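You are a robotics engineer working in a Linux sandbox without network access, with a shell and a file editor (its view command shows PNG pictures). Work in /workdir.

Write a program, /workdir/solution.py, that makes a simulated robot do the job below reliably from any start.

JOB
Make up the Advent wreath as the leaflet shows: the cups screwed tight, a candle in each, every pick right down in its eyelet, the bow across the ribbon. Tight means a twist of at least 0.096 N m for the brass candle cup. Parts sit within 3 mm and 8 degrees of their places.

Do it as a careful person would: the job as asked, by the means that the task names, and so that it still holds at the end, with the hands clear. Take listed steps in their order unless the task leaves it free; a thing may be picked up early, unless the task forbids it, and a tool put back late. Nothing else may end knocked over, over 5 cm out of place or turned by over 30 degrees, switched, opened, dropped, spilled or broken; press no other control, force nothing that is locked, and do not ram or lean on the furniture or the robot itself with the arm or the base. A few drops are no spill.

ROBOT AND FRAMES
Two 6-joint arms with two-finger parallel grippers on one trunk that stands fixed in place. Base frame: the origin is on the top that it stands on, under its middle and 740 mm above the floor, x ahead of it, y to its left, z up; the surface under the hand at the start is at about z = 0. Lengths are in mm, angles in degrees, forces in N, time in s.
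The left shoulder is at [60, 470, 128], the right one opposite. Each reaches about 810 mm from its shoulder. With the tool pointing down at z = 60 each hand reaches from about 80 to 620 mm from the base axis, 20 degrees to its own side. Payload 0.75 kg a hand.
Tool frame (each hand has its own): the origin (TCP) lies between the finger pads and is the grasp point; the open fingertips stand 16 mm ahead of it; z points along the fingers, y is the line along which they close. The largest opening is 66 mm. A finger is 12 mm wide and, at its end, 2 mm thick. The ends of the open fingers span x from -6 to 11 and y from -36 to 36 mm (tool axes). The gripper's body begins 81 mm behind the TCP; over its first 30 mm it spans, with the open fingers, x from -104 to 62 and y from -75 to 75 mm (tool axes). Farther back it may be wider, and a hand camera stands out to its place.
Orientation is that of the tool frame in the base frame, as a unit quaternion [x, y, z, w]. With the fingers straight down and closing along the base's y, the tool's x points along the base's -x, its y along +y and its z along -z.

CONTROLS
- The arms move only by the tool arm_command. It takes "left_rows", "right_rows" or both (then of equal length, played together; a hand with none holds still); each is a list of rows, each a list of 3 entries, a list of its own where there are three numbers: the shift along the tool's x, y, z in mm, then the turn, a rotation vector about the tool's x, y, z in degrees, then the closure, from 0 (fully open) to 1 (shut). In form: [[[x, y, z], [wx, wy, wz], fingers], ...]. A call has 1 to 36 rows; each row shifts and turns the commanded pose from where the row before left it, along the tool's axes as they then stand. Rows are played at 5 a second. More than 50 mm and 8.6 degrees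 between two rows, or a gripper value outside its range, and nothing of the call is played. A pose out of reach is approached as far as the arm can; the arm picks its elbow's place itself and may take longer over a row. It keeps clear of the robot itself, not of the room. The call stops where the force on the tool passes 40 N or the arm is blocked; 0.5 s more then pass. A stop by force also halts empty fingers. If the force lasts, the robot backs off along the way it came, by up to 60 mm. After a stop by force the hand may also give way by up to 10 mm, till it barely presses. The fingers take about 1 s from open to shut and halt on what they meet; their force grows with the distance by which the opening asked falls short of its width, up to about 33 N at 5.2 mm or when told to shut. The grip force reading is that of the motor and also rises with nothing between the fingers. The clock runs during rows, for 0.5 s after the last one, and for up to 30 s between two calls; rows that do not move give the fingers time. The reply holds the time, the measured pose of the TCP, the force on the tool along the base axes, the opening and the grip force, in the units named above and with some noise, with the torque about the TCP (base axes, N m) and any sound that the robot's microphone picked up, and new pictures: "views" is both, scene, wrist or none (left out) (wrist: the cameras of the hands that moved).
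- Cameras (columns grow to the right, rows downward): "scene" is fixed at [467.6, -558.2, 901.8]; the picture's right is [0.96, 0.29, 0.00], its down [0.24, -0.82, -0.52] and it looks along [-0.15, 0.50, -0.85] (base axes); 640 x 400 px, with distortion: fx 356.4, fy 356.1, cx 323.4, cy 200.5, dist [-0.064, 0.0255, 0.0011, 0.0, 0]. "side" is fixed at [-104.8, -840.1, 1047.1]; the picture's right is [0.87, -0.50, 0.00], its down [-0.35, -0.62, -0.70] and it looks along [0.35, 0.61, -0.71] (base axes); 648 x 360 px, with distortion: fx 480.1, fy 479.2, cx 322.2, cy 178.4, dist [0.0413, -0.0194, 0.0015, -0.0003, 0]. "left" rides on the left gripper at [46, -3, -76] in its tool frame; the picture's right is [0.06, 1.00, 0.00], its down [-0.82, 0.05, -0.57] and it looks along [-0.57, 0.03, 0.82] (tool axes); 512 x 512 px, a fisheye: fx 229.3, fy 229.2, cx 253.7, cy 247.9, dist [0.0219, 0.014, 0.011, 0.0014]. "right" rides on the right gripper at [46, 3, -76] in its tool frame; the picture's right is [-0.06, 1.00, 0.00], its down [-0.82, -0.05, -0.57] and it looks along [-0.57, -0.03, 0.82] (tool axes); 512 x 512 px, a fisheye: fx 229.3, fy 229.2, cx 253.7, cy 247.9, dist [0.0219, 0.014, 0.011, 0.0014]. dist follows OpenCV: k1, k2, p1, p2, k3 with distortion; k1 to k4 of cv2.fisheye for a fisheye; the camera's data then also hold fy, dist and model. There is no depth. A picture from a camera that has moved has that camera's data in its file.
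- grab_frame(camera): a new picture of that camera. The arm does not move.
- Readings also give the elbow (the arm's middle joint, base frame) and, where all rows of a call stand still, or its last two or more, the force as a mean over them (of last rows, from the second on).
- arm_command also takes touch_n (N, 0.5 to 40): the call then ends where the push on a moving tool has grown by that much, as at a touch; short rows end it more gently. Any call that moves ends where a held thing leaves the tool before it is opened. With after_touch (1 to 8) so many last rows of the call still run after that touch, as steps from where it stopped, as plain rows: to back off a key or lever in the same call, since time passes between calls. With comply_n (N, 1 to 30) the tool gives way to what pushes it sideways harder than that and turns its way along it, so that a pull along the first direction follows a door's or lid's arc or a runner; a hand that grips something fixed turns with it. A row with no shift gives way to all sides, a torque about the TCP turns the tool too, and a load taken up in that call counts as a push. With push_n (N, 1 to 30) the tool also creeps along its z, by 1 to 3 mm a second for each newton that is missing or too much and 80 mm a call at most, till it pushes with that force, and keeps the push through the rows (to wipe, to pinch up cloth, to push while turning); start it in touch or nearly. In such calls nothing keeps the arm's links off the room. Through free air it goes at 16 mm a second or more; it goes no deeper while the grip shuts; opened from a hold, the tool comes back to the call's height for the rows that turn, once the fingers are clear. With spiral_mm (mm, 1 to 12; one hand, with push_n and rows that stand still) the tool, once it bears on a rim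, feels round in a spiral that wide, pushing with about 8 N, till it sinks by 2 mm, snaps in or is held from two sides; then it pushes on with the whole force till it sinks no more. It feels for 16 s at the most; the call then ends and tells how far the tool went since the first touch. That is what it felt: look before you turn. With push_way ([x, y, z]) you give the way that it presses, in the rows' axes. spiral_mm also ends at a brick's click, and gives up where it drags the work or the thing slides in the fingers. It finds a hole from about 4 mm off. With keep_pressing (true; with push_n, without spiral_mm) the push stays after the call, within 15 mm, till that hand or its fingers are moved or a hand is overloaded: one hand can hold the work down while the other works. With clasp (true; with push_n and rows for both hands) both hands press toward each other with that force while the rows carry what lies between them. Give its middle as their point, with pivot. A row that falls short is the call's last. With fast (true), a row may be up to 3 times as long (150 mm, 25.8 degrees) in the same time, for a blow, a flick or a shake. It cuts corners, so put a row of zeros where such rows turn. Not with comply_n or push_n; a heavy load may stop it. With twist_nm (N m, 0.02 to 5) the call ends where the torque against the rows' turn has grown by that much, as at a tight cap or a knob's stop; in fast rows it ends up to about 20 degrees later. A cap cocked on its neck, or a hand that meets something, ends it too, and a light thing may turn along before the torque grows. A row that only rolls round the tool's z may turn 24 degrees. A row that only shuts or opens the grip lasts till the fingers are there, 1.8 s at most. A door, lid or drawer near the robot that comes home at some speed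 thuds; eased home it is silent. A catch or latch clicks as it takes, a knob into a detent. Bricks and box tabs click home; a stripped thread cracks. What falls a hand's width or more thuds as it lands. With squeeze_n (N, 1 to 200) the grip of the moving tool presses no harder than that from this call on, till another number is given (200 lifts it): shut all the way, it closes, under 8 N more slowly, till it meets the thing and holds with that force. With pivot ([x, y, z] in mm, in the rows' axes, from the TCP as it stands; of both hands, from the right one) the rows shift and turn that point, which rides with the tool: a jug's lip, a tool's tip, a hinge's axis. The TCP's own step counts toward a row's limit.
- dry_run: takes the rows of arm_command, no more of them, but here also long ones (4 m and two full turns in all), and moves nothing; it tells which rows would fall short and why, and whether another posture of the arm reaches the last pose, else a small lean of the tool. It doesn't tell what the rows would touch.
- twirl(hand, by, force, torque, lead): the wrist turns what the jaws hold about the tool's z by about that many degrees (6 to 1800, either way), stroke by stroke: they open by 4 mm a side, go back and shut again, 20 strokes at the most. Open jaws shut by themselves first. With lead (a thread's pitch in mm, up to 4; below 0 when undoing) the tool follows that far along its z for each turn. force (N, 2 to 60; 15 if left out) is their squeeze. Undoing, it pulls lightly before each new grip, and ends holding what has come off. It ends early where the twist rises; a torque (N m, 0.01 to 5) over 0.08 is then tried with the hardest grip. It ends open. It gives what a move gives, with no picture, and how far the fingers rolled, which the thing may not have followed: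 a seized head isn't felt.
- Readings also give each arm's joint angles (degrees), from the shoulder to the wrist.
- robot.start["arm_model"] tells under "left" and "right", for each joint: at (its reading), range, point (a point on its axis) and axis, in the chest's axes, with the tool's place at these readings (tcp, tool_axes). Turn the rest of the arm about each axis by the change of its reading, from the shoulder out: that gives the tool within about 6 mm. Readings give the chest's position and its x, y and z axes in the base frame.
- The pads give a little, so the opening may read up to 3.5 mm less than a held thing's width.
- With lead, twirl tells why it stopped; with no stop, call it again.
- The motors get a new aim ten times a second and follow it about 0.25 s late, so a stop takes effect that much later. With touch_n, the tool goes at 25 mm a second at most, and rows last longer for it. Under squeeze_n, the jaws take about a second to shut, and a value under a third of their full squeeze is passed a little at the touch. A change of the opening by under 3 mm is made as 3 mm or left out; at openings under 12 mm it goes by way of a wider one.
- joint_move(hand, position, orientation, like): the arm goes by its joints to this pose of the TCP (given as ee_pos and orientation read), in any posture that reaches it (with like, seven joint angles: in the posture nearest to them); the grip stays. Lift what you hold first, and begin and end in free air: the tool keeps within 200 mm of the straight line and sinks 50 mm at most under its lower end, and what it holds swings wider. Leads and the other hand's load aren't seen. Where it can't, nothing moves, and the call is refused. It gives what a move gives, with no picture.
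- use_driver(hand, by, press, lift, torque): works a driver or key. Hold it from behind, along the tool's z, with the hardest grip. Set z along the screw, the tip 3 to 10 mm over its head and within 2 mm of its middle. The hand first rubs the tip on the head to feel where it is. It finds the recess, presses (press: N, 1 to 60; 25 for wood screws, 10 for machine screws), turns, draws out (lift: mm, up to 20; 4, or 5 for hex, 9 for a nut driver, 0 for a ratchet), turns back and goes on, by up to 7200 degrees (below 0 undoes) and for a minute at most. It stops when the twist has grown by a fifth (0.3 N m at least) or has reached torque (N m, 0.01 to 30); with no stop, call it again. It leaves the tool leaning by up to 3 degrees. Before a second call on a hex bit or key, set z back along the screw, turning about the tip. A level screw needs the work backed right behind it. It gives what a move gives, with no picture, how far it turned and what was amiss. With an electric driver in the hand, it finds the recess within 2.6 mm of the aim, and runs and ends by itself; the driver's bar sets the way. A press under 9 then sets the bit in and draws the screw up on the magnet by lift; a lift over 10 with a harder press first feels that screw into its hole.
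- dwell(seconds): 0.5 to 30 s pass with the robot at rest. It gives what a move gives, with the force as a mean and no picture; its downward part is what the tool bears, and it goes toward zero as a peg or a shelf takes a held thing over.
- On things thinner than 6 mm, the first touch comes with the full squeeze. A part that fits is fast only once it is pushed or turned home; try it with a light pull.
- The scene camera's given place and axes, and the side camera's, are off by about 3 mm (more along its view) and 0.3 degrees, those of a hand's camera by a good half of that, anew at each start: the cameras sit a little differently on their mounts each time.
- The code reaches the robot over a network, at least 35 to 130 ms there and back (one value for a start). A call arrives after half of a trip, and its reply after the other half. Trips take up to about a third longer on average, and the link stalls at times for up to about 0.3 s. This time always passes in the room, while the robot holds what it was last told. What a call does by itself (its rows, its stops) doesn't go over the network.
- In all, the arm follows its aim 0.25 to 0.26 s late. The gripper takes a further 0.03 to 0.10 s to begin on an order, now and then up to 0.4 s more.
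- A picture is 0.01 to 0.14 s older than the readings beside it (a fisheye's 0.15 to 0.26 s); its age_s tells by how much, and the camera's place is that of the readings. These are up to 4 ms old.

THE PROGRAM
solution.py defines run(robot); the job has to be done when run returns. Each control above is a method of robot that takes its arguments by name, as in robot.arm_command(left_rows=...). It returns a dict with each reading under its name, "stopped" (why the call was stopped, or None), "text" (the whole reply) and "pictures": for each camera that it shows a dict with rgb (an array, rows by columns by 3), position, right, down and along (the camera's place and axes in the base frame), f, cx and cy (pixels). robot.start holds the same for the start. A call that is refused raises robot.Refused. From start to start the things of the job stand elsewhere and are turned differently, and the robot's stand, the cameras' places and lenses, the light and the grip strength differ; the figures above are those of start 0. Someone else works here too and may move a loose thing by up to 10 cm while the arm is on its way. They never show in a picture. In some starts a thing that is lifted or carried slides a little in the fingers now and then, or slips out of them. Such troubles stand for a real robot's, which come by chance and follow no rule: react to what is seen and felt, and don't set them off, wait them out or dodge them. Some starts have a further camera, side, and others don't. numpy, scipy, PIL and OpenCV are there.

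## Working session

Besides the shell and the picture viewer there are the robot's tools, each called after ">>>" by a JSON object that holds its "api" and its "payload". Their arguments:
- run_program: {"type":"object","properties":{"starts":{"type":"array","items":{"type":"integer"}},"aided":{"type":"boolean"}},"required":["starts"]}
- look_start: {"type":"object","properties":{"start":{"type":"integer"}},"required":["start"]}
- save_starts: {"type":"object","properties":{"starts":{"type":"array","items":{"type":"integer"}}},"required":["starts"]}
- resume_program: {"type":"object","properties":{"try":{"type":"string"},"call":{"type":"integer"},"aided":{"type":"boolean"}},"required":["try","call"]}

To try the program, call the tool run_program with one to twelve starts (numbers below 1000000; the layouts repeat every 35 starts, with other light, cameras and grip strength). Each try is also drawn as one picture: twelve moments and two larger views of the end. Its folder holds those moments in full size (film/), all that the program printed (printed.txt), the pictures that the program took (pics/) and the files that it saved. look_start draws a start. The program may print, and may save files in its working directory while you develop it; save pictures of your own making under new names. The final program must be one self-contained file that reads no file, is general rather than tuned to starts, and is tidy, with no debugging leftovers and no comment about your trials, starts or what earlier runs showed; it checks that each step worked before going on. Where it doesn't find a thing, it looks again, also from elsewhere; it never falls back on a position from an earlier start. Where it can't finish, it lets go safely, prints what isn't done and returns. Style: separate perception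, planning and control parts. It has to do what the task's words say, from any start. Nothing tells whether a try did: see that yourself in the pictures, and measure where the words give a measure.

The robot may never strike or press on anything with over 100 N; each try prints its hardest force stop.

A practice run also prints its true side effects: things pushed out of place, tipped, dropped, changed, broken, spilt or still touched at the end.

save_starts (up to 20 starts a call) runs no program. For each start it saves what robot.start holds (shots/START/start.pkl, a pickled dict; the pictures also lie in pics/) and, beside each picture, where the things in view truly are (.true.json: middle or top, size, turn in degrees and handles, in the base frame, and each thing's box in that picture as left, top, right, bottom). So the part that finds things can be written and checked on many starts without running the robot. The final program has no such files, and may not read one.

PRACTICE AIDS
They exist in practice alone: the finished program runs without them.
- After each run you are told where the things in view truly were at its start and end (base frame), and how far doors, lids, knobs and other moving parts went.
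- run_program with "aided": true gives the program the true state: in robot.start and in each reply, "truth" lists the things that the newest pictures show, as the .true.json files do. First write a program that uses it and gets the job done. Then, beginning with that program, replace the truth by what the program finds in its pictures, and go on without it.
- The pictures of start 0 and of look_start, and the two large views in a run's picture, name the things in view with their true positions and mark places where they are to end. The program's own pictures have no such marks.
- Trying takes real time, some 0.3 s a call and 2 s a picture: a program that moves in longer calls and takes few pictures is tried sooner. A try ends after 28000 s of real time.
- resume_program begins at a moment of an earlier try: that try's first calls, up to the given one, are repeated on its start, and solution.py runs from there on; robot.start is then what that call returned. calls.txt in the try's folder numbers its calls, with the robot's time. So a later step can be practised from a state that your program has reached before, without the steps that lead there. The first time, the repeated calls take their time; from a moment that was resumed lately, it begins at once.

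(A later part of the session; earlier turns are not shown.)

>>> {"api": "run_program", "payload": {"starts": [1,3,7,12,16,2,8,23,0,14], "aided": true}}

```text
start 1: the program crashed; ended at 7 s after 4 calls; force stops 0; side effects: none; picture: runs/021_start1/film.png
truly, at the start (base frame, mm): fir ring middle [359.0, -42.0, 32.0], turned 1.0 degrees; advent candle middle [455.0, 168.0, 63.0], turned -90.0 degrees; advent candle middle [454.0, 228.0, 63.0], turned -90.0 degrees; advent candle middle [454.0, 288.0, 63.0], turned -90.0 degrees; advent candle middle [453.0, 348.0, 63.0], turned -90.0 degrees; red bauble pick middle [437.0, -202.0, 40.0], turned -90.0 degrees; pine cone pick middle [438.0, -282.0, 45.0], turned -90.0 degrees; gold bauble pick middle [473.0, -365.0, 38.0], turned -100.0 degrees; gold bauble pick middle [347.0, -203.0, 40.0], turned -90.0 degrees; red bauble pick middle [348.0, -283.0, 40.0], turned -90.0 degrees; pine cone pick middle [349.0, -363.0, 45.0], turned -90.0 degrees; stiff bow pick middle [206.0, -284.0, 30.0], turned 68.0 degrees; brass candle cup middle [344.0, 205.0, 28.0], turned 148.0 degrees; brass candle cup middle [379.0, 327.0, 28.0], turned 170.0 degrees; brass candle cup middle [194.0, 210.0, 28.0], turned 54.0 degrees; brass candle cup middle [217.0, 317.0, 28.0], turned 124.0 degrees
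truly, at the end (base frame, mm): fir ring middle [359.0, -42.0, 32.0], turned 1.0 degrees; advent candle middle [455.0, 168.0, 63.0], turned -90.0 degrees; advent candle middle [454.0, 228.0, 63.0], turned -90.0 degrees; advent candle middle [454.0, 288.0, 63.0], turned -90.0 degrees; advent candle middle [453.0, 348.0, 63.0], turned -90.0 degrees; red bauble pick middle [437.0, -202.0, 40.0], turned -90.0 degrees; pine cone pick middle [438.0, -282.0, 45.0], turned -90.0 degrees; gold bauble pick middle [473.0, -365.0, 38.0], turned -100.0 degrees; gold bauble pick middle [347.0, -203.0, 40.0], turned -90.0 degrees; red bauble pick middle [348.0, -283.0, 40.0], turned -90.0 degrees; pine cone pick middle [349.0, -363.0, 45.0], turned -90.0 degrees; stiff bow pick middle [206.0, -284.0, 30.0], turned 68.0 degrees; brass candle cup middle [344.0, 205.0, 28.0], turned 148.0 degrees; brass candle cup middle [379.0, 327.0, 28.0], turned 170.0 degrees; brass candle cup middle [194.0, 210.0, 28.0], turned 54.0 degrees; brass candle cup middle [217.0, 317.0, 28.0], turned 124.0 degrees
Traceback (most recent call last):
  File "solution.py", line 2000, in run
    log('=====',kind.name,seat)
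    ~~~^^^^^^^^^^^^^^^^^^^^^^^^
  File "solution.py", line 1957, in log
    with open('dev.txt','a') as f: print('%d %.0f'%(r.n,r.last['time_s']) if r else '',*a,file=f)
                                   ~~~~~^^^^^^^^^^^^^^^^^^^^^^^^^^^^^^^^^^^^^^^^^^^^^^^^^^^^^^^^^
TypeError: print() got an unexpected keyword argument 'file'

start 3: the program crashed; ended at 62 s after 29 calls; force stops 0; side effects: none; picture: runs/021_start3/film.png
truly, at the start (base frame, mm): fir ring middle [350.0, -16.0, 32.0], turned -89.0 degrees; advent candle middle [429.0, 166.0, 63.0], turned -89.0 degrees; advent candle middle [428.0, 226.0, 63.0], turned -89.0 degrees; advent candle middle [426.0, 286.0, 63.0], turned -89.0 degrees; advent candle middle [425.0, 346.0, 63.0], turned -89.0 degrees; red bauble pick middle [416.0, -205.0, 40.0], turned -89.0 degrees; pine cone pick middle [418.0, -285.0, 45.0], turned -89.0 degrees; gold bauble pick middle [420.0, -365.0, 40.0], turned -89.0 degrees; gold bauble pick middle [326.0, -206.0, 40.0], turned -89.0 degrees; red bauble pick middle [328.0, -286.0, 40.0], turned -89.0 degrees; pine cone pick middle [369.0, -337.0, 43.0], turned -119.0 degrees; stiff bow pick middle [198.0, -299.0, 30.0], turned 100.0 degrees; brass candle cup middle [367.0, 196.0, 28.0], turned -93.0 degrees; brass candle cup middle [367.0, 307.0, 28.0], turned -84.0 degrees; brass candle cup middle [255.0, 197.0, 28.0], turned 73.0 degrees; brass candle cup middle [174.0, 318.0, 28.0], turned -136.0 degrees
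truly, at the end (base frame, mm): fir ring middle [350.0, -16.0, 32.0], turned -89.0 degrees; advent candle middle [429.0, 166.0, 63.0], turned -89.0 degrees; advent candle middle [428.0, 226.0, 63.0], turned -89.0 degrees; advent candle middle [426.0, 286.0, 63.0], turned -89.0 degrees; advent candle middle [425.0, 346.0, 63.0], turned -89.0 degrees; red bauble pick middle [416.0, -205.0, 40.0], turned -89.0 degrees; pine cone pick middle [418.0, -285.0, 45.0], turned -89.0 degrees; gold bauble pick middle [420.0, -365.0, 40.0], turned -89.0 degrees; gold bauble pick middle [326.0, -206.0, 40.0], turned -89.0 degrees; red bauble pick middle [328.0, -286.0, 40.0], turned -89.0 degrees; pine cone pick middle [369.0, -337.0, 43.0], turned -119.0 degrees; stiff bow pick middle [198.0, -299.0, 30.0], turned 100.0 degrees; brass candle cup middle [367.0, 196.0, 28.0], turned -93.0 degrees; brass candle cup middle [367.0, 307.0, 28.0], turned -84.0 degrees; brass candle cup middle [255.0, 197.0, 28.0], turned 73.0 degrees; brass candle cup middle [174.0, 318.0, 28.0], turned -136.0 degrees
Traceback (most recent call last):
  File "solution.py", line 1998, in run
    job=Job(recorded(robot)); c=job.cell; cached_start(c,robot); bad=0
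                                          ~~~~~~~~~~~~^^^^^^^^^
  File "solution.py", line 1994, in cached_start
    cell.calibrate(); cell.survey()
    ~~~~~~~~~~~~~~^^
  File "solution.py", line 1542, in calibrate
    log('misfit', misfit, self.ring)  # dev
    ~~~^^^^^^^^^^^^^^^^^^^^^^^^^^^^^
  File "solution.py", line 1957, in log
    with open('dev.txt','a') as f: print('%d %.0f'%(r.n,r.last['time_s']) if r else '',*a,file=f)
                                   ~~~~~^^^^^^^^^^^^^^^^^^^^^^^^^^^^^^^^^^^^^^^^^^^^^^^^^^^^^^^^^
TypeError: print() got an unexpected keyword argument 'file'

start 7: the program crashed; ended at 7 s after 4 calls; force stops 0; side effects: none; picture: runs/021_start7/film.png
truly, at the start (base frame, mm): fir ring middle [382.0, -82.0, 32.0], turned -91.0 degrees; advent candle middle [468.0, 96.0, 63.0], turned -91.0 degrees; advent candle middle [469.0, 156.0, 63.0], turned -91.0 degrees; advent candle middle [470.0, 216.0, 63.0], turned -91.0 degrees; advent candle middle [471.0, 276.0, 63.0], turned -91.0 degrees; red bauble pick middle [442.0, -273.0, 40.0], turned -91.0 degrees; pine cone pick middle [441.0, -353.0, 45.0], turned -91.0 degrees; gold bauble pick middle [460.0, -420.0, 39.0], turned -150.0 degrees; gold bauble pick middle [352.0, -272.0, 40.0], turned -91.0 degrees; red bauble pick middle [351.0, -352.0, 40.0], turned -91.0 degrees; pine cone pick middle [375.0, -412.0, 43.0], turned -148.0 degrees; stiff bow pick middle [184.0, -344.0, 18.0], turned 152.0 degrees; brass candle cup middle [392.0, 93.0, 28.0], turned 63.0 degrees; brass candle cup middle [344.0, 223.0, 28.0], turned -126.0 degrees; brass candle cup middle [308.0, 116.0, 28.0], turned -47.0 degrees; brass candle cup middle [214.0, 272.0, 28.0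], turned 178.0 degrees
truly, at the end (base frame, mm): fir ring middle [382.0, -82.0, 32.0], turned -91.0 degrees; advent candle middle [468.0, 96.0, 63.0], turned -91.0 degrees; advent candle middle [469.0, 156.0, 63.0], turned -91.0 degrees; advent candle middle [470.0, 216.0, 63.0], turned -91.0 degrees; advent candle middle [471.0, 276.0, 63.0], turned -91.0 degrees; red bauble pick middle [442.0, -273.0, 40.0], turned -91.0 degrees; pine cone pick middle [441.0, -353.0, 45.0], turned -91.0 degrees; gold bauble pick middle [460.0, -420.0, 39.0], turned -150.0 degrees; gold bauble pick middle [352.0, -272.0, 40.0], turned -91.0 degrees; red bauble pick middle [351.0, -352.0, 40.0], turned -91.0 degrees; pine cone pick middle [375.0, -412.0, 43.0], turned -148.0 degrees; stiff bow pick middle [184.0, -344.0, 18.0], turned 152.0 degrees; brass candle cup middle [392.0, 93.0, 28.0], turned 63.0 degrees; brass candle cup middle [344.0, 223.0, 28.0], turned -126.0 degrees; brass candle cup middle [308.0, 116.0, 28.0], turned -47.0 degrees; brass candle cup middle [214.0, 272.0, 28.0], turned 178.0 degrees
Traceback (most recent call last):
  File "solution.py", line 2000, in run
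    log('=====',kind.name,seat)
    ~~~^^^^^^^^^^^^^^^^^^^^^^^^
  File "solution.py", line 1957, in log
    with open('dev.txt','a') as f: print('%d %.0f'%(r.n,r.last['time_s']) if r else '',*a,file=f)
                                   ~~~~~^^^^^^^^^^^^^^^^^^^^^^^^^^^^^^^^^^^^^^^^^^^^^^^^^^^^^^^^^
TypeError: print() got an unexpected keyword argument 'file'

start 12: the program crashed; ended at 7 s after 4 calls; force stops 0; side effects: none; picture: runs/021_start12/film.png
truly, at the start (base frame, mm): fir ring middle [390.0, -69.0, 32.0], turned -91.0 degrees; advent candle middle [476.0, 110.0, 63.0], turned -91.0 degrees; advent candle middle [477.0, 170.0, 63.0], turned -91.0 degrees; advent candle middle [478.0, 230.0, 63.0], turned -91.0 degrees; advent candle middle [479.0, 290.0, 63.0], turned -91.0 degrees; red bauble pick middle [451.0, -234.0, 38.0], turned 59.0 degrees; pine cone pick middle [475.0, -330.0, 43.0], turned -153.0 degrees; gold bauble pick middle [469.0, -432.0, 38.0], turned -63.0 degrees; gold bauble pick middle [359.0, -258.0, 40.0], turned -91.0 degrees; red bauble pick middle [358.0, -338.0, 40.0], turned -91.0 degrees; pine cone pick middle [386.0, -414.0, 43.0], turned 108.0 degrees; stiff bow pick middle [262.0, -278.0, 30.0], turned 30.0 degrees; brass candle cup middle [357.0, 139.0, 28.0], turned 170.0 degrees; brass candle cup middle [379.0, 250.0, 28.0], turned 94.0 degrees; brass candle cup middle [186.0, 182.0, 16.0], turned -124.0 degrees; brass candle cup middle [251.0, 305.0, 28.0], turned -160.0 degrees
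truly, at the end (base frame, mm): fir ring middle [390.0, -69.0, 32.0], turned -91.0 degrees; advent candle middle [476.0, 110.0, 63.0], turned -91.0 degrees; advent candle middle [477.0, 170.0, 63.0], turned -91.0 degrees; advent candle middle [478.0, 230.0, 63.0], turned -91.0 degrees; advent candle middle [479.0, 290.0, 63.0], turned -91.0 degrees; red bauble pick middle [451.0, -234.0, 38.0], turned 59.0 degrees; pine cone pick middle [475.0, -330.0, 43.0], turned -153.0 degrees; gold bauble pick middle [469.0, -432.0, 38.0], turned -63.0 degrees; gold bauble pick middle [359.0, -258.0, 40.0], turned -91.0 degrees; red bauble pick middle [358.0, -338.0, 40.0], turned -91.0 degrees; pine cone pick middle [386.0, -414.0, 43.0], turned 108.0 degrees; stiff bow pick middle [262.0, -278.0, 30.0], turned 30.0 degrees; brass candle cup middle [357.0, 139.0, 28.0], turned 170.0 degrees; brass candle cup middle [379.0, 250.0, 28.0], turned 94.0 degrees; brass candle cup middle [186.0, 182.0, 16.0], turned -124.0 degrees; brass candle cup middle [251.0, 305.0, 28.0], turned -160.0 degrees
Traceback (most recent call last):
  File "solution.py", line 2000, in run
    log('=====',kind.name,seat)
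    ~~~^^^^^^^^^^^^^^^^^^^^^^^^
  File "solution.py", line 1957, in log
    with open('dev.txt','a') as f: print('%d %.0f'%(r.n,r.last['time_s']) if r else '',*a,file=f)
                                   ~~~~~^^^^^^^^^^^^^^^^^^^^^^^^^^^^^^^^^^^^^^^^^^^^^^^^^^^^^^^^^
TypeError: print() got an unexpected keyword argument 'file'

start 16: the program crashed; ended at 62 s after 29 calls; force stops 0; side effects: none; picture: runs/021_start16/film.png
truly, at the start (base frame, mm): fir ring middle [366.0, -20.0, 32.0], turned -91.0 degrees; advent candle middle [451.0, 159.0, 63.0], turned -91.0 degrees; advent candle middle [451.0, 219.0, 63.0], turned -91.0 degrees; advent candle middle [452.0, 279.0, 63.0], turned -91.0 degrees; advent candle middle [453.0, 339.0, 63.0], turned -91.0 degrees; red bauble pick middle [427.0, -210.0, 40.0], turned -91.0 degrees; pine cone pick middle [426.0, -290.0, 45.0], turned -91.0 degrees; gold bauble pick middle [407.0, -403.0, 38.0], turned 96.0 degrees; gold bauble pick middle [315.0, -221.0, 38.0], turned -133.0 degrees; red bauble pick middle [295.0, -318.0, 38.0], turned -107.0 degrees; pine cone pick middle [335.0, -369.0, 45.0], turned -91.0 degrees; stiff bow pick middle [233.0, -332.0, 30.0], turned 56.0 degrees; brass candle cup middle [356.0, 180.0, 28.0], turned -91.0 degrees; brass candle cup middle [332.0, 316.0, 28.0], turned -65.0 degrees; brass candle cup middle [196.0, 230.0, 28.0], turned 81.0 degrees; brass candle cup middle [255.0, 345.0, 28.0], turned -124.0 degrees
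truly, at the end (base frame, mm): fir ring middle [366.0, -20.0, 32.0], turned -91.0 degrees; advent candle middle [451.0, 159.0, 63.0], turned -91.0 degrees; advent candle middle [451.0, 219.0, 63.0], turned -91.0 degrees; advent candle middle [452.0, 279.0, 63.0], turned -91.0 degrees; advent candle middle [453.0, 339.0, 63.0], turned -91.0 degrees; red bauble pick middle [427.0, -210.0, 40.0], turned -91.0 degrees; pine cone pick middle [426.0, -290.0, 45.0], turned -91.0 degrees; gold bauble pick middle [407.0, -403.0, 38.0], turned 96.0 degrees; gold bauble pick middle [315.0, -221.0, 38.0], turned -133.0 degrees; red bauble pick middle [295.0, -318.0, 38.0], turned -107.0 degrees; pine cone pick middle [335.0, -369.0, 45.0], turned -91.0 degrees; stiff bow pick middle [233.0, -332.0, 30.0], turned 56.0 degrees; brass candle cup middle [356.0, 180.0, 28.0], turned -91.0 degrees; brass candle cup middle [332.0, 316.0, 28.0], turned -65.0 degrees; brass candle cup middle [196.0, 230.0, 28.0], turned 81.0 degrees; brass candle cup middle [255.0, 345.0, 28.0], turned -124.0 degrees
Traceback (most recent call last):
  File "solution.py", line 1998, in run
    job=Job(recorded(robot)); c=job.cell; cached_start(c,robot); bad=0
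                                          ~~~~~~~~~~~~^^^^^^^^^
  File "solution.py", line 1994, in cached_start
    cell.calibrate(); cell.survey()
    ~~~~~~~~~~~~~~^^
  File "solution.py", line 1542, in calibrate
    log('misfit', misfit, self.ring)  # dev
    ~~~^^^^^^^^^^^^^^^^^^^^^^^^^^^^^
  File "solution.py", line 1957, in log
    with open('dev.txt','a') as f: print('%d %.0f'%(r.n,r.last['time_s']) if r else '',*a,file=f)
                                   ~~~~~^^^^^^^^^^^^^^^^^^^^^^^^^^^^^^^^^^^^^^^^^^^^^^^^^^^^^^^^^
TypeError: print() got an unexpected keyword argument 'file'

start 2: the program crashed; ended at 64 s after 29 calls; force stops 0; side effects: none; picture: runs/021_start2/film.png
truly, at the start (base frame, mm): fir ring middle [364.0, -86.0, 32.0], turned 84.0 degrees; advent candle middle [463.0, 96.0, 63.0], turned -91.0 degrees; advent candle middle [465.0, 156.0, 63.0], turned -91.0 degrees; advent candle middle [466.0, 216.0, 63.0], turned -91.0 degrees; advent candle middle [467.0, 276.0, 63.0], turned -91.0 degrees; red bauble pick middle [436.0, -274.0, 40.0], turned -91.0 degrees; pine cone pick middle [434.0, -354.0, 45.0], turned -91.0 degrees; gold bauble pick middle [587.0, -433.0, 11.0], turned 123.0 degrees; gold bauble pick middle [346.0, -272.0, 40.0], turned -91.0 degrees; red bauble pick middle [345.0, -352.0, 40.0], turned -91.0 degrees; pine cone pick middle [343.0, -432.0, 45.0], turned -91.0 degrees; stiff bow pick middle [174.0, -286.0, 18.0], turned 63.0 degrees; brass candle cup middle [407.0, 109.0, 28.0], turned -155.0 degrees; brass candle cup middle [404.0, 217.0, 28.0], turned 114.0 degrees; brass candle cup middle [229.0, 124.0, 28.0], turned -128.0 degrees; brass candle cup middle [223.0, 270.0, 28.0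], turned 85.0 degrees
truly, at the end (base frame, mm): fir ring middle [364.0, -86.0, 32.0], turned 84.0 degrees; advent candle middle [463.0, 96.0, 63.0], turned -91.0 degrees; advent candle middle [465.0, 156.0, 63.0], turned -91.0 degrees; advent candle middle [466.0, 216.0, 63.0], turned -91.0 degrees; advent candle middle [467.0, 276.0, 63.0], turned -91.0 degrees; red bauble pick middle [436.0, -274.0, 40.0], turned -91.0 degrees; pine cone pick middle [434.0, -354.0, 45.0], turned -91.0 degrees; gold bauble pick middle [587.0, -433.0, 11.0], turned 123.0 degrees; gold bauble pick middle [346.0, -272.0, 40.0], turned -91.0 degrees; red bauble pick middle [345.0, -352.0, 40.0], turned -91.0 degrees; pine cone pick middle [343.0, -432.0, 45.0], turned -91.0 degrees; stiff bow pick middle [174.0, -286.0, 18.0], turned 63.0 degrees; brass candle cup middle [407.0, 109.0, 28.0], turned -155.0 degrees; brass candle cup middle [404.0, 217.0, 28.0], turned 114.0 degrees; brass candle cup middle [229.0, 124.0, 28.0], turned -128.0 degrees; brass candle cup middle [223.0, 270.0, 28.0], turned 85.0 degrees
Traceback (most recent call last):
  File "solution.py", line 1998, in run
    job=Job(recorded(robot)); c=job.cell; cached_start(c,robot); bad=0
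                                          ~~~~~~~~~~~~^^^^^^^^^
  File "solution.py", line 1994, in cached_start
    cell.calibrate(); cell.survey()
    ~~~~~~~~~~~~~~^^
  File "solution.py", line 1542, in calibrate
    log('misfit', misfit, self.ring)  # dev
    ~~~^^^^^^^^^^^^^^^^^^^^^^^^^^^^^
  File "solution.py", line 1957, in log
    with open('dev.txt','a') as f: print('%d %.0f'%(r.n,r.last['time_s']) if r else '',*a,file=f)
                                   ~~~~~^^^^^^^^^^^^^^^^^^^^^^^^^^^^^^^^^^^^^^^^^^^^^^^^^^^^^^^^^
TypeError: print() got an unexpected keyword argument 'file'

start 8: the program crashed; ended at 61 s after 29 calls; force stops 0; side effects: none; picture: runs/021_start8/film.png
truly, at the start (base frame, mm): fir ring middle [342.0, -2.0, 32.0], turned -92.0 degrees; advent candle middle [430.0, 176.0, 63.0], turned -92.0 degrees; advent candle middle [432.0, 236.0, 63.0], turned -92.0 degrees; advent candle middle [433.0, 296.0, 63.0], turned -92.0 degrees; advent candle middle [435.0, 356.0, 63.0], turned -92.0 degrees; red bauble pick middle [400.0, -194.0, 40.0], turned -92.0 degrees; pine cone pick middle [398.0, -274.0, 45.0], turned -92.0 degrees; gold bauble pick middle [396.0, -354.0, 40.0], turned -92.0 degrees; gold bauble pick middle [289.0, -184.0, 39.0], turned 179.0 degrees; red bauble pick middle [308.0, -271.0, 40.0], turned -92.0 degrees; pine cone pick middle [352.0, -347.0, 26.0], turned 94.0 degrees; stiff bow pick middle [128.0, -220.0, 18.0], turned -136.0 degrees; brass candle cup middle [351.0, 195.0, 28.0], turned 163.0 degrees; brass candle cup middle [338.0, 283.0, 28.0], turned -92.0 degrees; brass candle cup middle [139.0, 214.0, 16.0], turned 144.0 degrees; brass candle cup middle [172.0, 382.0, 28.0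], turned 133.0 degrees
truly, at the end (base frame, mm): fir ring middle [342.0, -2.0, 32.0], turned -92.0 degrees; advent candle middle [430.0, 176.0, 63.0], turned -92.0 degrees; advent candle middle [432.0, 236.0, 63.0], turned -92.0 degrees; advent candle middle [433.0, 296.0, 63.0], turned -92.0 degrees; advent candle middle [435.0, 356.0, 63.0], turned -92.0 degrees; red bauble pick middle [400.0, -194.0, 40.0], turned -92.0 degrees; pine cone pick middle [398.0, -274.0, 45.0], turned -92.0 degrees; gold bauble pick middle [396.0, -354.0, 40.0], turned -92.0 degrees; gold bauble pick middle [289.0, -184.0, 39.0], turned 179.0 degrees; red bauble pick middle [308.0, -271.0, 40.0], turned -92.0 degrees; pine cone pick middle [352.0, -347.0, 26.0], turned 94.0 degrees; stiff bow pick middle [128.0, -220.0, 18.0], turned -136.0 degrees; brass candle cup middle [351.0, 195.0, 28.0], turned 163.0 degrees; brass candle cup middle [338.0, 283.0, 28.0], turned -92.0 degrees; brass candle cup middle [139.0, 214.0, 16.0], turned 144.0 degrees; brass candle cup middle [172.0, 382.0, 28.0], turned 133.0 degrees
Traceback (most recent call last):
  File "solution.py", line 1998, in run
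    job=Job(recorded(robot)); c=job.cell; cached_start(c,robot); bad=0
                                          ~~~~~~~~~~~~^^^^^^^^^
  File "solution.py", line 1994, in cached_start
    cell.calibrate(); cell.survey()
    ~~~~~~~~~~~~~~^^
  File "solution.py", line 1542, in calibrate
    log('misfit', misfit, self.ring)  # dev
    ~~~^^^^^^^^^^^^^^^^^^^^^^^^^^^^^
  File "solution.py", line 1957, in log
    with open('dev.txt','a') as f: print('%d %.0f'%(r.n,r.last['time_s']) if r else '',*a,file=f)
                                   ~~~~~^^^^^^^^^^^^^^^^^^^^^^^^^^^^^^^^^^^^^^^^^^^^^^^^^^^^^^^^^
TypeError: print() got an unexpected keyword argument 'file'

start 23: the program crashed; ended at 62 s after 29 calls; force stops 0; side effects: none; picture: runs/021_start23/film.png
truly, at the start (base frame, mm): fir ring middle [364.0, -42.0, 32.0], turned -92.0 degrees; advent candle middle [453.0, 135.0, 63.0], turned -92.0 degrees; advent candle middle [455.0, 195.0, 63.0], turned -92.0 degrees; advent candle middle [457.0, 255.0, 63.0], turned -92.0 degrees; advent candle middle [459.0, 315.0, 63.0], turned -92.0 degrees; red bauble pick middle [434.0, -213.0, 39.0], turned 137.0 degrees; pine cone pick middle [453.0, -284.0, 43.0], turned 137.0 degrees; gold bauble pick middle [439.0, -395.0, 38.0], turned -14.0 degrees; gold bauble pick middle [330.0, -231.0, 40.0], turned -92.0 degrees; red bauble pick middle [327.0, -311.0, 40.0], turned -92.0 degrees; pine cone pick middle [286.0, -404.0, 43.0], turned -133.0 degrees; stiff bow pick middle [187.0, -268.0, 20.0], turned 19.0 degrees; brass candle cup middle [330.0, 174.0, 28.0], turned 122.0 degrees; brass candle cup middle [352.0, 257.0, 28.0], turned 58.0 degrees; brass candle cup middle [172.0, 194.0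, 20.0], turned -139.0 degrees; brass candle cup middle [245.0, 341.0, 28.0], turned -133.0 degrees
truly, at the end (base frame, mm): fir ring middle [364.0, -42.0, 32.0], turned -92.0 degrees; advent candle middle [453.0, 135.0, 63.0], turned -92.0 degrees; advent candle middle [455.0, 195.0, 63.0], turned -92.0 degrees; advent candle middle [457.0, 255.0, 63.0], turned -92.0 degrees; advent candle middle [459.0, 315.0, 63.0], turned -92.0 degrees; red bauble pick middle [434.0, -213.0, 39.0], turned 137.0 degrees; pine cone pick middle [453.0, -284.0, 43.0], turned 137.0 degrees; gold bauble pick middle [439.0, -395.0, 38.0], turned -14.0 degrees; gold bauble pick middle [330.0, -231.0, 40.0], turned -92.0 degrees; red bauble pick middle [327.0, -311.0, 40.0], turned -92.0 degrees; pine cone pick middle [286.0, -404.0, 43.0], turned -133.0 degrees; stiff bow pick middle [187.0, -268.0, 20.0], turned 19.0 degrees; brass candle cup middle [330.0, 174.0, 28.0], turned 122.0 degrees; brass candle cup middle [352.0, 257.0, 28.0], turned 58.0 degrees; brass candle cup middle [172.0, 194.0, 20.0], turned -139.0 degrees; brass candle cup middle [245.0, 341.0, 28.0], turned -133.0 degrees
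Traceback (most recent call last):
  File "solution.py", line 1998, in run
    job=Job(recorded(robot)); c=job.cell; cached_start(c,robot); bad=0
                                          ~~~~~~~~~~~~^^^^^^^^^
  File "solution.py", line 1994, in cached_start
    cell.calibrate(); cell.survey()
    ~~~~~~~~~~~~~~^^
  File "solution.py", line 1542, in calibrate
    log('misfit', misfit, self.ring)  # dev
    ~~~^^^^^^^^^^^^^^^^^^^^^^^^^^^^^
  File "solution.py", line 1957, in log
    with open('dev.txt','a') as f: print('%d %.0f'%(r.n,r.last['time_s']) if r else '',*a,file=f)
                                   ~~~~~^^^^^^^^^^^^^^^^^^^^^^^^^^^^^^^^^^^^^^^^^^^^^^^^^^^^^^^^^
TypeError: print() got an unexpected keyword argument 'file'

start 0: the program crashed; ended at 62 s after 29 calls; force stops 0; side effects: none; picture: runs/021_start0/film.png
truly, at the start (base frame, mm): fir ring middle [376.0, -64.0, 32.0], turned -94.0 degrees; advent candle middle [470.0, 110.0, 63.0], turned -94.0 degrees; advent candle middle [474.0, 170.0, 63.0], turned -94.0 degrees; advent candle middle [478.0, 230.0, 63.0], turned -94.0 degrees; advent candle middle [481.0, 290.0, 63.0], turned -94.0 degrees; red bauble pick middle [453.0, -272.0, 38.0], turned -33.0 degrees; pine cone pick middle [423.0, -338.0, 45.0], turned -94.0 degrees; gold bauble pick middle [418.0, -418.0, 40.0], turned -94.0 degrees; gold bauble pick middle [338.0, -252.0, 40.0], turned -94.0 degrees; red bauble pick middle [333.0, -332.0, 40.0], turned -94.0 degrees; pine cone pick middle [299.0, -398.0, 43.0], turned -85.0 degrees; stiff bow pick middle [164.0, -303.0, 18.0], turned 3.0 degrees; brass candle cup middle [377.0, 136.0, 28.0], turned -94.0 degrees; brass candle cup middle [408.0,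 198.0, 28.0], turned -17.0 degrees; brass candle cup middle [306.0, 149.0, 28.0], turned -2.0 degrees; brass candle cup middle [203.0, 306.0, 20.0], turned 167.0 degrees
truly, at the end (base frame, mm): fir ring middle [376.0, -64.0, 32.0], turned -94.0 degrees; advent candle middle [470.0, 110.0, 63.0], turned -94.0 degrees; advent candle middle [474.0, 170.0, 63.0], turned -94.0 degrees; advent candle middle [478.0, 230.0, 63.0], turned -94.0 degrees; advent candle middle [481.0, 290.0, 63.0], turned -94.0 degrees; red bauble pick middle [453.0, -272.0, 38.0], turned -33.0 degrees; pine cone pick middle [423.0, -338.0, 45.0], turned -94.0 degrees; gold bauble pick middle [418.0, -418.0, 40.0], turned -94.0 degrees; gold bauble pick middle [338.0, -252.0, 40.0], turned -94.0 degrees; red bauble pick middle [333.0, -332.0, 40.0], turned -94.0 degrees; pine cone pick middle [299.0, -398.0, 43.0], turned -85.0 degrees; stiff bow pick middle [164.0, -303.0, 18.0], turned 3.0 degrees; brass candle cup middle [377.0, 136.0, 28.0], turned -94.0 degrees; brass candle cup middle [408.0, 198.0, 28.0], turned -17.0 degrees; brass candle cup middle [306.0, 149.0, 28.0], turned -2.0 degrees; brass candle cup middle [203.0, 306.0, 20.0], turned 167.0 degrees
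Traceback (most recent call last):
  File "solution.py", line 1998, in run
    job=Job(recorded(robot)); c=job.cell; cached_start(c,robot); bad=0
                                          ~~~~~~~~~~~~^^^^^^^^^
  File "solution.py", line 1994, in cached_start
    cell.calibrate(); cell.survey()
    ~~~~~~~~~~~~~~^^
  File "solution.py", line 1542, in calibrate
    log('misfit', misfit, self.ring)  # dev
    ~~~^^^^^^^^^^^^^^^^^^^^^^^^^^^^^
  File "solution.py", line 1957, in log
    with open('dev.txt','a') as f: print('%d %.0f'%(r.n,r.last['time_s']) if r else '',*a,file=f)
                                   ~~~~~^^^^^^^^^^^^^^^^^^^^^^^^^^^^^^^^^^^^^^^^^^^^^^^^^^^^^^^^^
TypeError: print() got an unexpected keyword argument 'file'

start 14: the program crashed; ended at 62 s after 29 calls; force stops 0; side effects: none; picture: runs/021_start14/film.png
truly, at the start (base frame, mm): fir ring middle [351.0, -7.0, 32.0], turned -179.0 degrees; advent candle middle [442.0, 195.0, 63.0], turned -91.0 degrees; advent candle middle [443.0, 255.0, 63.0], turned -91.0 degrees; advent candle middle [444.0, 315.0, 63.0], turned -91.0 degrees; advent candle middle [445.0, 375.0, 63.0], turned -91.0 degrees; red bauble pick middle [451.0, -202.0, 38.0], turned -3.0 degrees; pine cone pick middle [415.0, -255.0, 45.0], turned -91.0 degrees; gold bauble pick middle [403.0, -358.0, 38.0], turned -46.0 degrees; gold bauble pick middle [326.0, -174.0, 40.0], turned -91.0 degrees; red bauble pick middle [325.0, -254.0, 40.0], turned -91.0 degrees; pine cone pick middle [293.0, -313.0, 43.0], turned 0.0 degrees; stiff bow pick middle [109.0, -267.0, 18.0], turned -94.0 degrees; brass candle cup middle [380.0, 190.0, 28.0], turned 45.0 degrees; brass candle cup middle [335.0,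 346.0, 28.0], turned 4.0 degrees; brass candle cup middle [278.0, 234.0, 28.0], turned -11.0 degrees; brass candle cup middle [251.0, 334.0, 28.0], turned 74.0 degrees
truly, at the end (base frame, mm): fir ring middle [351.0, -7.0, 32.0], turned -179.0 degrees; advent candle middle [442.0, 195.0, 63.0], turned -91.0 degrees; advent candle middle [443.0, 255.0, 63.0], turned -91.0 degrees; advent candle middle [444.0, 315.0, 63.0], turned -91.0 degrees; advent candle middle [445.0, 375.0, 63.0], turned -91.0 degrees; red bauble pick middle [451.0, -202.0, 38.0], turned -3.0 degrees; pine cone pick middle [415.0, -255.0, 45.0], turned -91.0 degrees; gold bauble pick middle [403.0, -358.0, 38.0], turned -46.0 degrees; gold bauble pick middle [326.0, -174.0, 40.0], turned -91.0 degrees; red bauble pick middle [325.0, -254.0, 40.0], turned -91.0 degrees; pine cone pick middle [293.0, -313.0, 43.0], turned 0.0 degrees; stiff bow pick middle [109.0, -267.0, 18.0], turned -94.0 degrees; brass candle cup middle [380.0, 190.0, 28.0], turned 45.0 degrees; brass candle cup middle [335.0, 346.0, 28.0], turned 4.0 degrees; brass candle cup middle [278.0, 234.0, 28.0], turned -11.0 degrees; brass candle cup middle [251.0, 334.0, 28.0], turned 74.0 degrees
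Traceback (most recent call last):
  File "solution.py", line 1998, in run
    job=Job(recorded(robot)); c=job.cell; cached_start(c,robot); bad=0
                                          ~~~~~~~~~~~~^^^^^^^^^
  File "solution.py", line 1994, in cached_start
    cell.calibrate(); cell.survey()
    ~~~~~~~~~~~~~~^^
  File "solution.py", line 1542, in calibrate
    log('misfit', misfit, self.ring)  # dev
    ~~~^^^^^^^^^^^^^^^^^^^^^^^^^^^^^
  File "solution.py", line 1957, in log
    with open('dev.txt','a') as f: print('%d %.0f'%(r.n,r.last['time_s']) if r else '',*a,file=f)
                                   ~~~~~^^^^^^^^^^^^^^^^^^^^^^^^^^^^^^^^^^^^^^^^^^^^^^^^^^^^^^^^^
TypeError: print() got an unexpected keyword argument 'file'
```

```bash
cd /workdir && cat e12.py && cat build.py && cat devhooks.py && wc src/*.py
```

```text
def run(robot):
    job=Job(recorded(robot)); c=job.cell; cached_start(c,robot); bad=0
    for kind,seat in job.to_do:
        log('=====',kind.name,seat)
        try: job.do_step(kind,seat)
        except Exception as e:
            log('EXC',traceback.format_exc()[-700:]); print(repr(e)[:200]); bad+=1
            try: job.recover()
            except Exception as e: log('EXC',traceback.format_exc()[-700:]); return
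            if bad>2: return
_print=print
def print(*a):
    if not a[0].startswith('Setback'): _print(*a)
import glob,sys
def source(): return ''.join(open(f).read() for f in sorted(glob.glob('/workdir/src/p*.py')))
if __name__=='__main__':
    s=source()
    if len(sys.argv)>1:   # experiment: library + dev hooks + experiment file
        s+='\n'+open('/workdir/devhooks.py').read()+'\n'+open(sys.argv[1]).read()
    open('/workdir/solution.py','w').write(s.rstrip()+'\n')
    compile(s,'solution.py','exec')
import sys,pickle,time,os,traceback; sys.path.insert(0,'/workdir')
from dev import Rec
np.set_printoptions(precision=1,suppress=True,linewidth=250)
REC=[None]; LAST=[None]
def log(*a):
    r=REC[0]
    with open('dev.txt','a') as f: print('%d %.0f'%(r.n,r.last['time_s']) if r else '',*a,file=f)
def state(h,tag=''):
    log('  ',tag,h.name[0],h.pose[:3,3],'F',h.force,'op',h.opening,h.reply[h.name+'_grasp_force'],h.reply['stopped'] or '')
def keep(view):
    r=REC[0]; view.n=r.n; view.truth=getattr(r,'truth',None)
    with open('views.pkl','ab') as f: pickle.dump((r.n,view.pose,view.kin.errors,view.reading,view.opening),f)
def show(view,part,tag,rim=None):
    kind,pose=part.kind,part.pose
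    w=Window(view,pose[:3,3] if rim is None else (pose[:3,3]+rim)/2,kind.size+4,(kind.size+4)/120); im=w.cut(np.ascontiguousarray(view.rgb[...,::-1])); im=np.uint8(255*(np.clip(im,0,255)/255)**.7)
    im[w.seen<.5]=im[w.seen<.5]*.7+[40,0,0]
    d=w.draw(kind,pose)
    for k,col in((0,(255,255,0)),(1,(0,255,255))):
        for c in cv2.findContours(np.uint8(d[...,k]>.5),cv2.RETR_LIST,cv2.CHAIN_APPROX_NONE)[0]:
            c=c[::3,0]; im[c[:,1],c[:,0]]=col
    if rim is not None:
        c=(rim+np.array([level(a)*3.5 for a in np.arange(12)*np.pi/6])-w.eye)@w.rotation; c=np.int32(c[:,:2]*w.focal/c[:,2:]+w.cells/2).clip(0,w.cells-1); im[c[:,1],c[:,0]]=(255,0,255)
    cv2.putText(im,'%d %s'%(view.n,tag),(3,14),0,.5,(0,255,255),1)
    os.makedirs('fit',exist_ok=True); cv2.imwrite('fit/%04d_%s.jpg'%(view.n,tag),im)
    with open('fits.pkl','ab') as f: pickle.dump((view.n,tag,kind.name,pose,rim),f)
    if rim is None and LAST[0] is not part: LAST[0]=part; log('  ',tag,kind.name,part.middle,'T%.0f q%.2f'%(part.tilt/DEG,part.quality))
def tr(cell,view,kind,p):
    T=view.truth or []
    ring=[t for t in T if t['name']=='fir ring']
    T=[t for t in T if kind.name in t['name'] and ('cup' in t['name'])==(kind is CUP)]
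    if T:
        t=min(T,key=lambda t:norm(np.array(t['centre'])[:2]-p[:2])); log('   TRUE',t['name'],t['centre'],'yaw',t['yaw'],'tilt',t['tilt'],t['foot_top_z'],[(r['centre'],r['yaw']) for r in ring])
def recorded(robot):
    REC[0]=Rec(robot); return REC[0]
def cached_start(cell,robot):
    """calibration and first survey, cached by start"""
    st=robot.start
    key='/workdir/cache/c%d_%d_%d.pkl'%(st['pictures']['left']['rgb'].astype(int).sum()//100000,st['left_ee_pos'][0],st['right_ee_pos'][1])
    if os.path.exists(key):
        cell.ring,cell.hands[0].kin.errors,cell.hands[1].kin.errors,ground,loose=pickle.load(open(key,'rb'))
        cell.room=Room(cell.ring,[h.kin.shoulder for h in cell.hands]); cell.room.ground=ground; cell.loose=[Part(KINDS[k],p,q) for k,p,q in loose]
        for h in cell.hands: h.renew_aim(); h.go([h.rest_posture])
    else:
        cell.calibrate(); cell.survey()
        pickle.dump((cell.ring,cell.hands[0].kin.errors,cell.hands[1].kin.errors,cell.room.ground,[(KINDS.index(p.kind),p.pose,p.quality) for p in cell.loose]),open(key,'wb'))
   15    58   394 src/p00_head.py
  213  1063  8553 src/p10_geometry.py
   77   594  4060 src/p20_model.py
  252  1448 12724 src/p30_view.py
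  279  1902 15023 src/p40_parts.py
  381  2784 21508 src/p50_plan.py
  238  1308 11344 src/p60_control.py
  231  1372 12007 src/p70_cell.py
  263  1424 12898 src/p80_job.py
 1949 11953 98511 total
```

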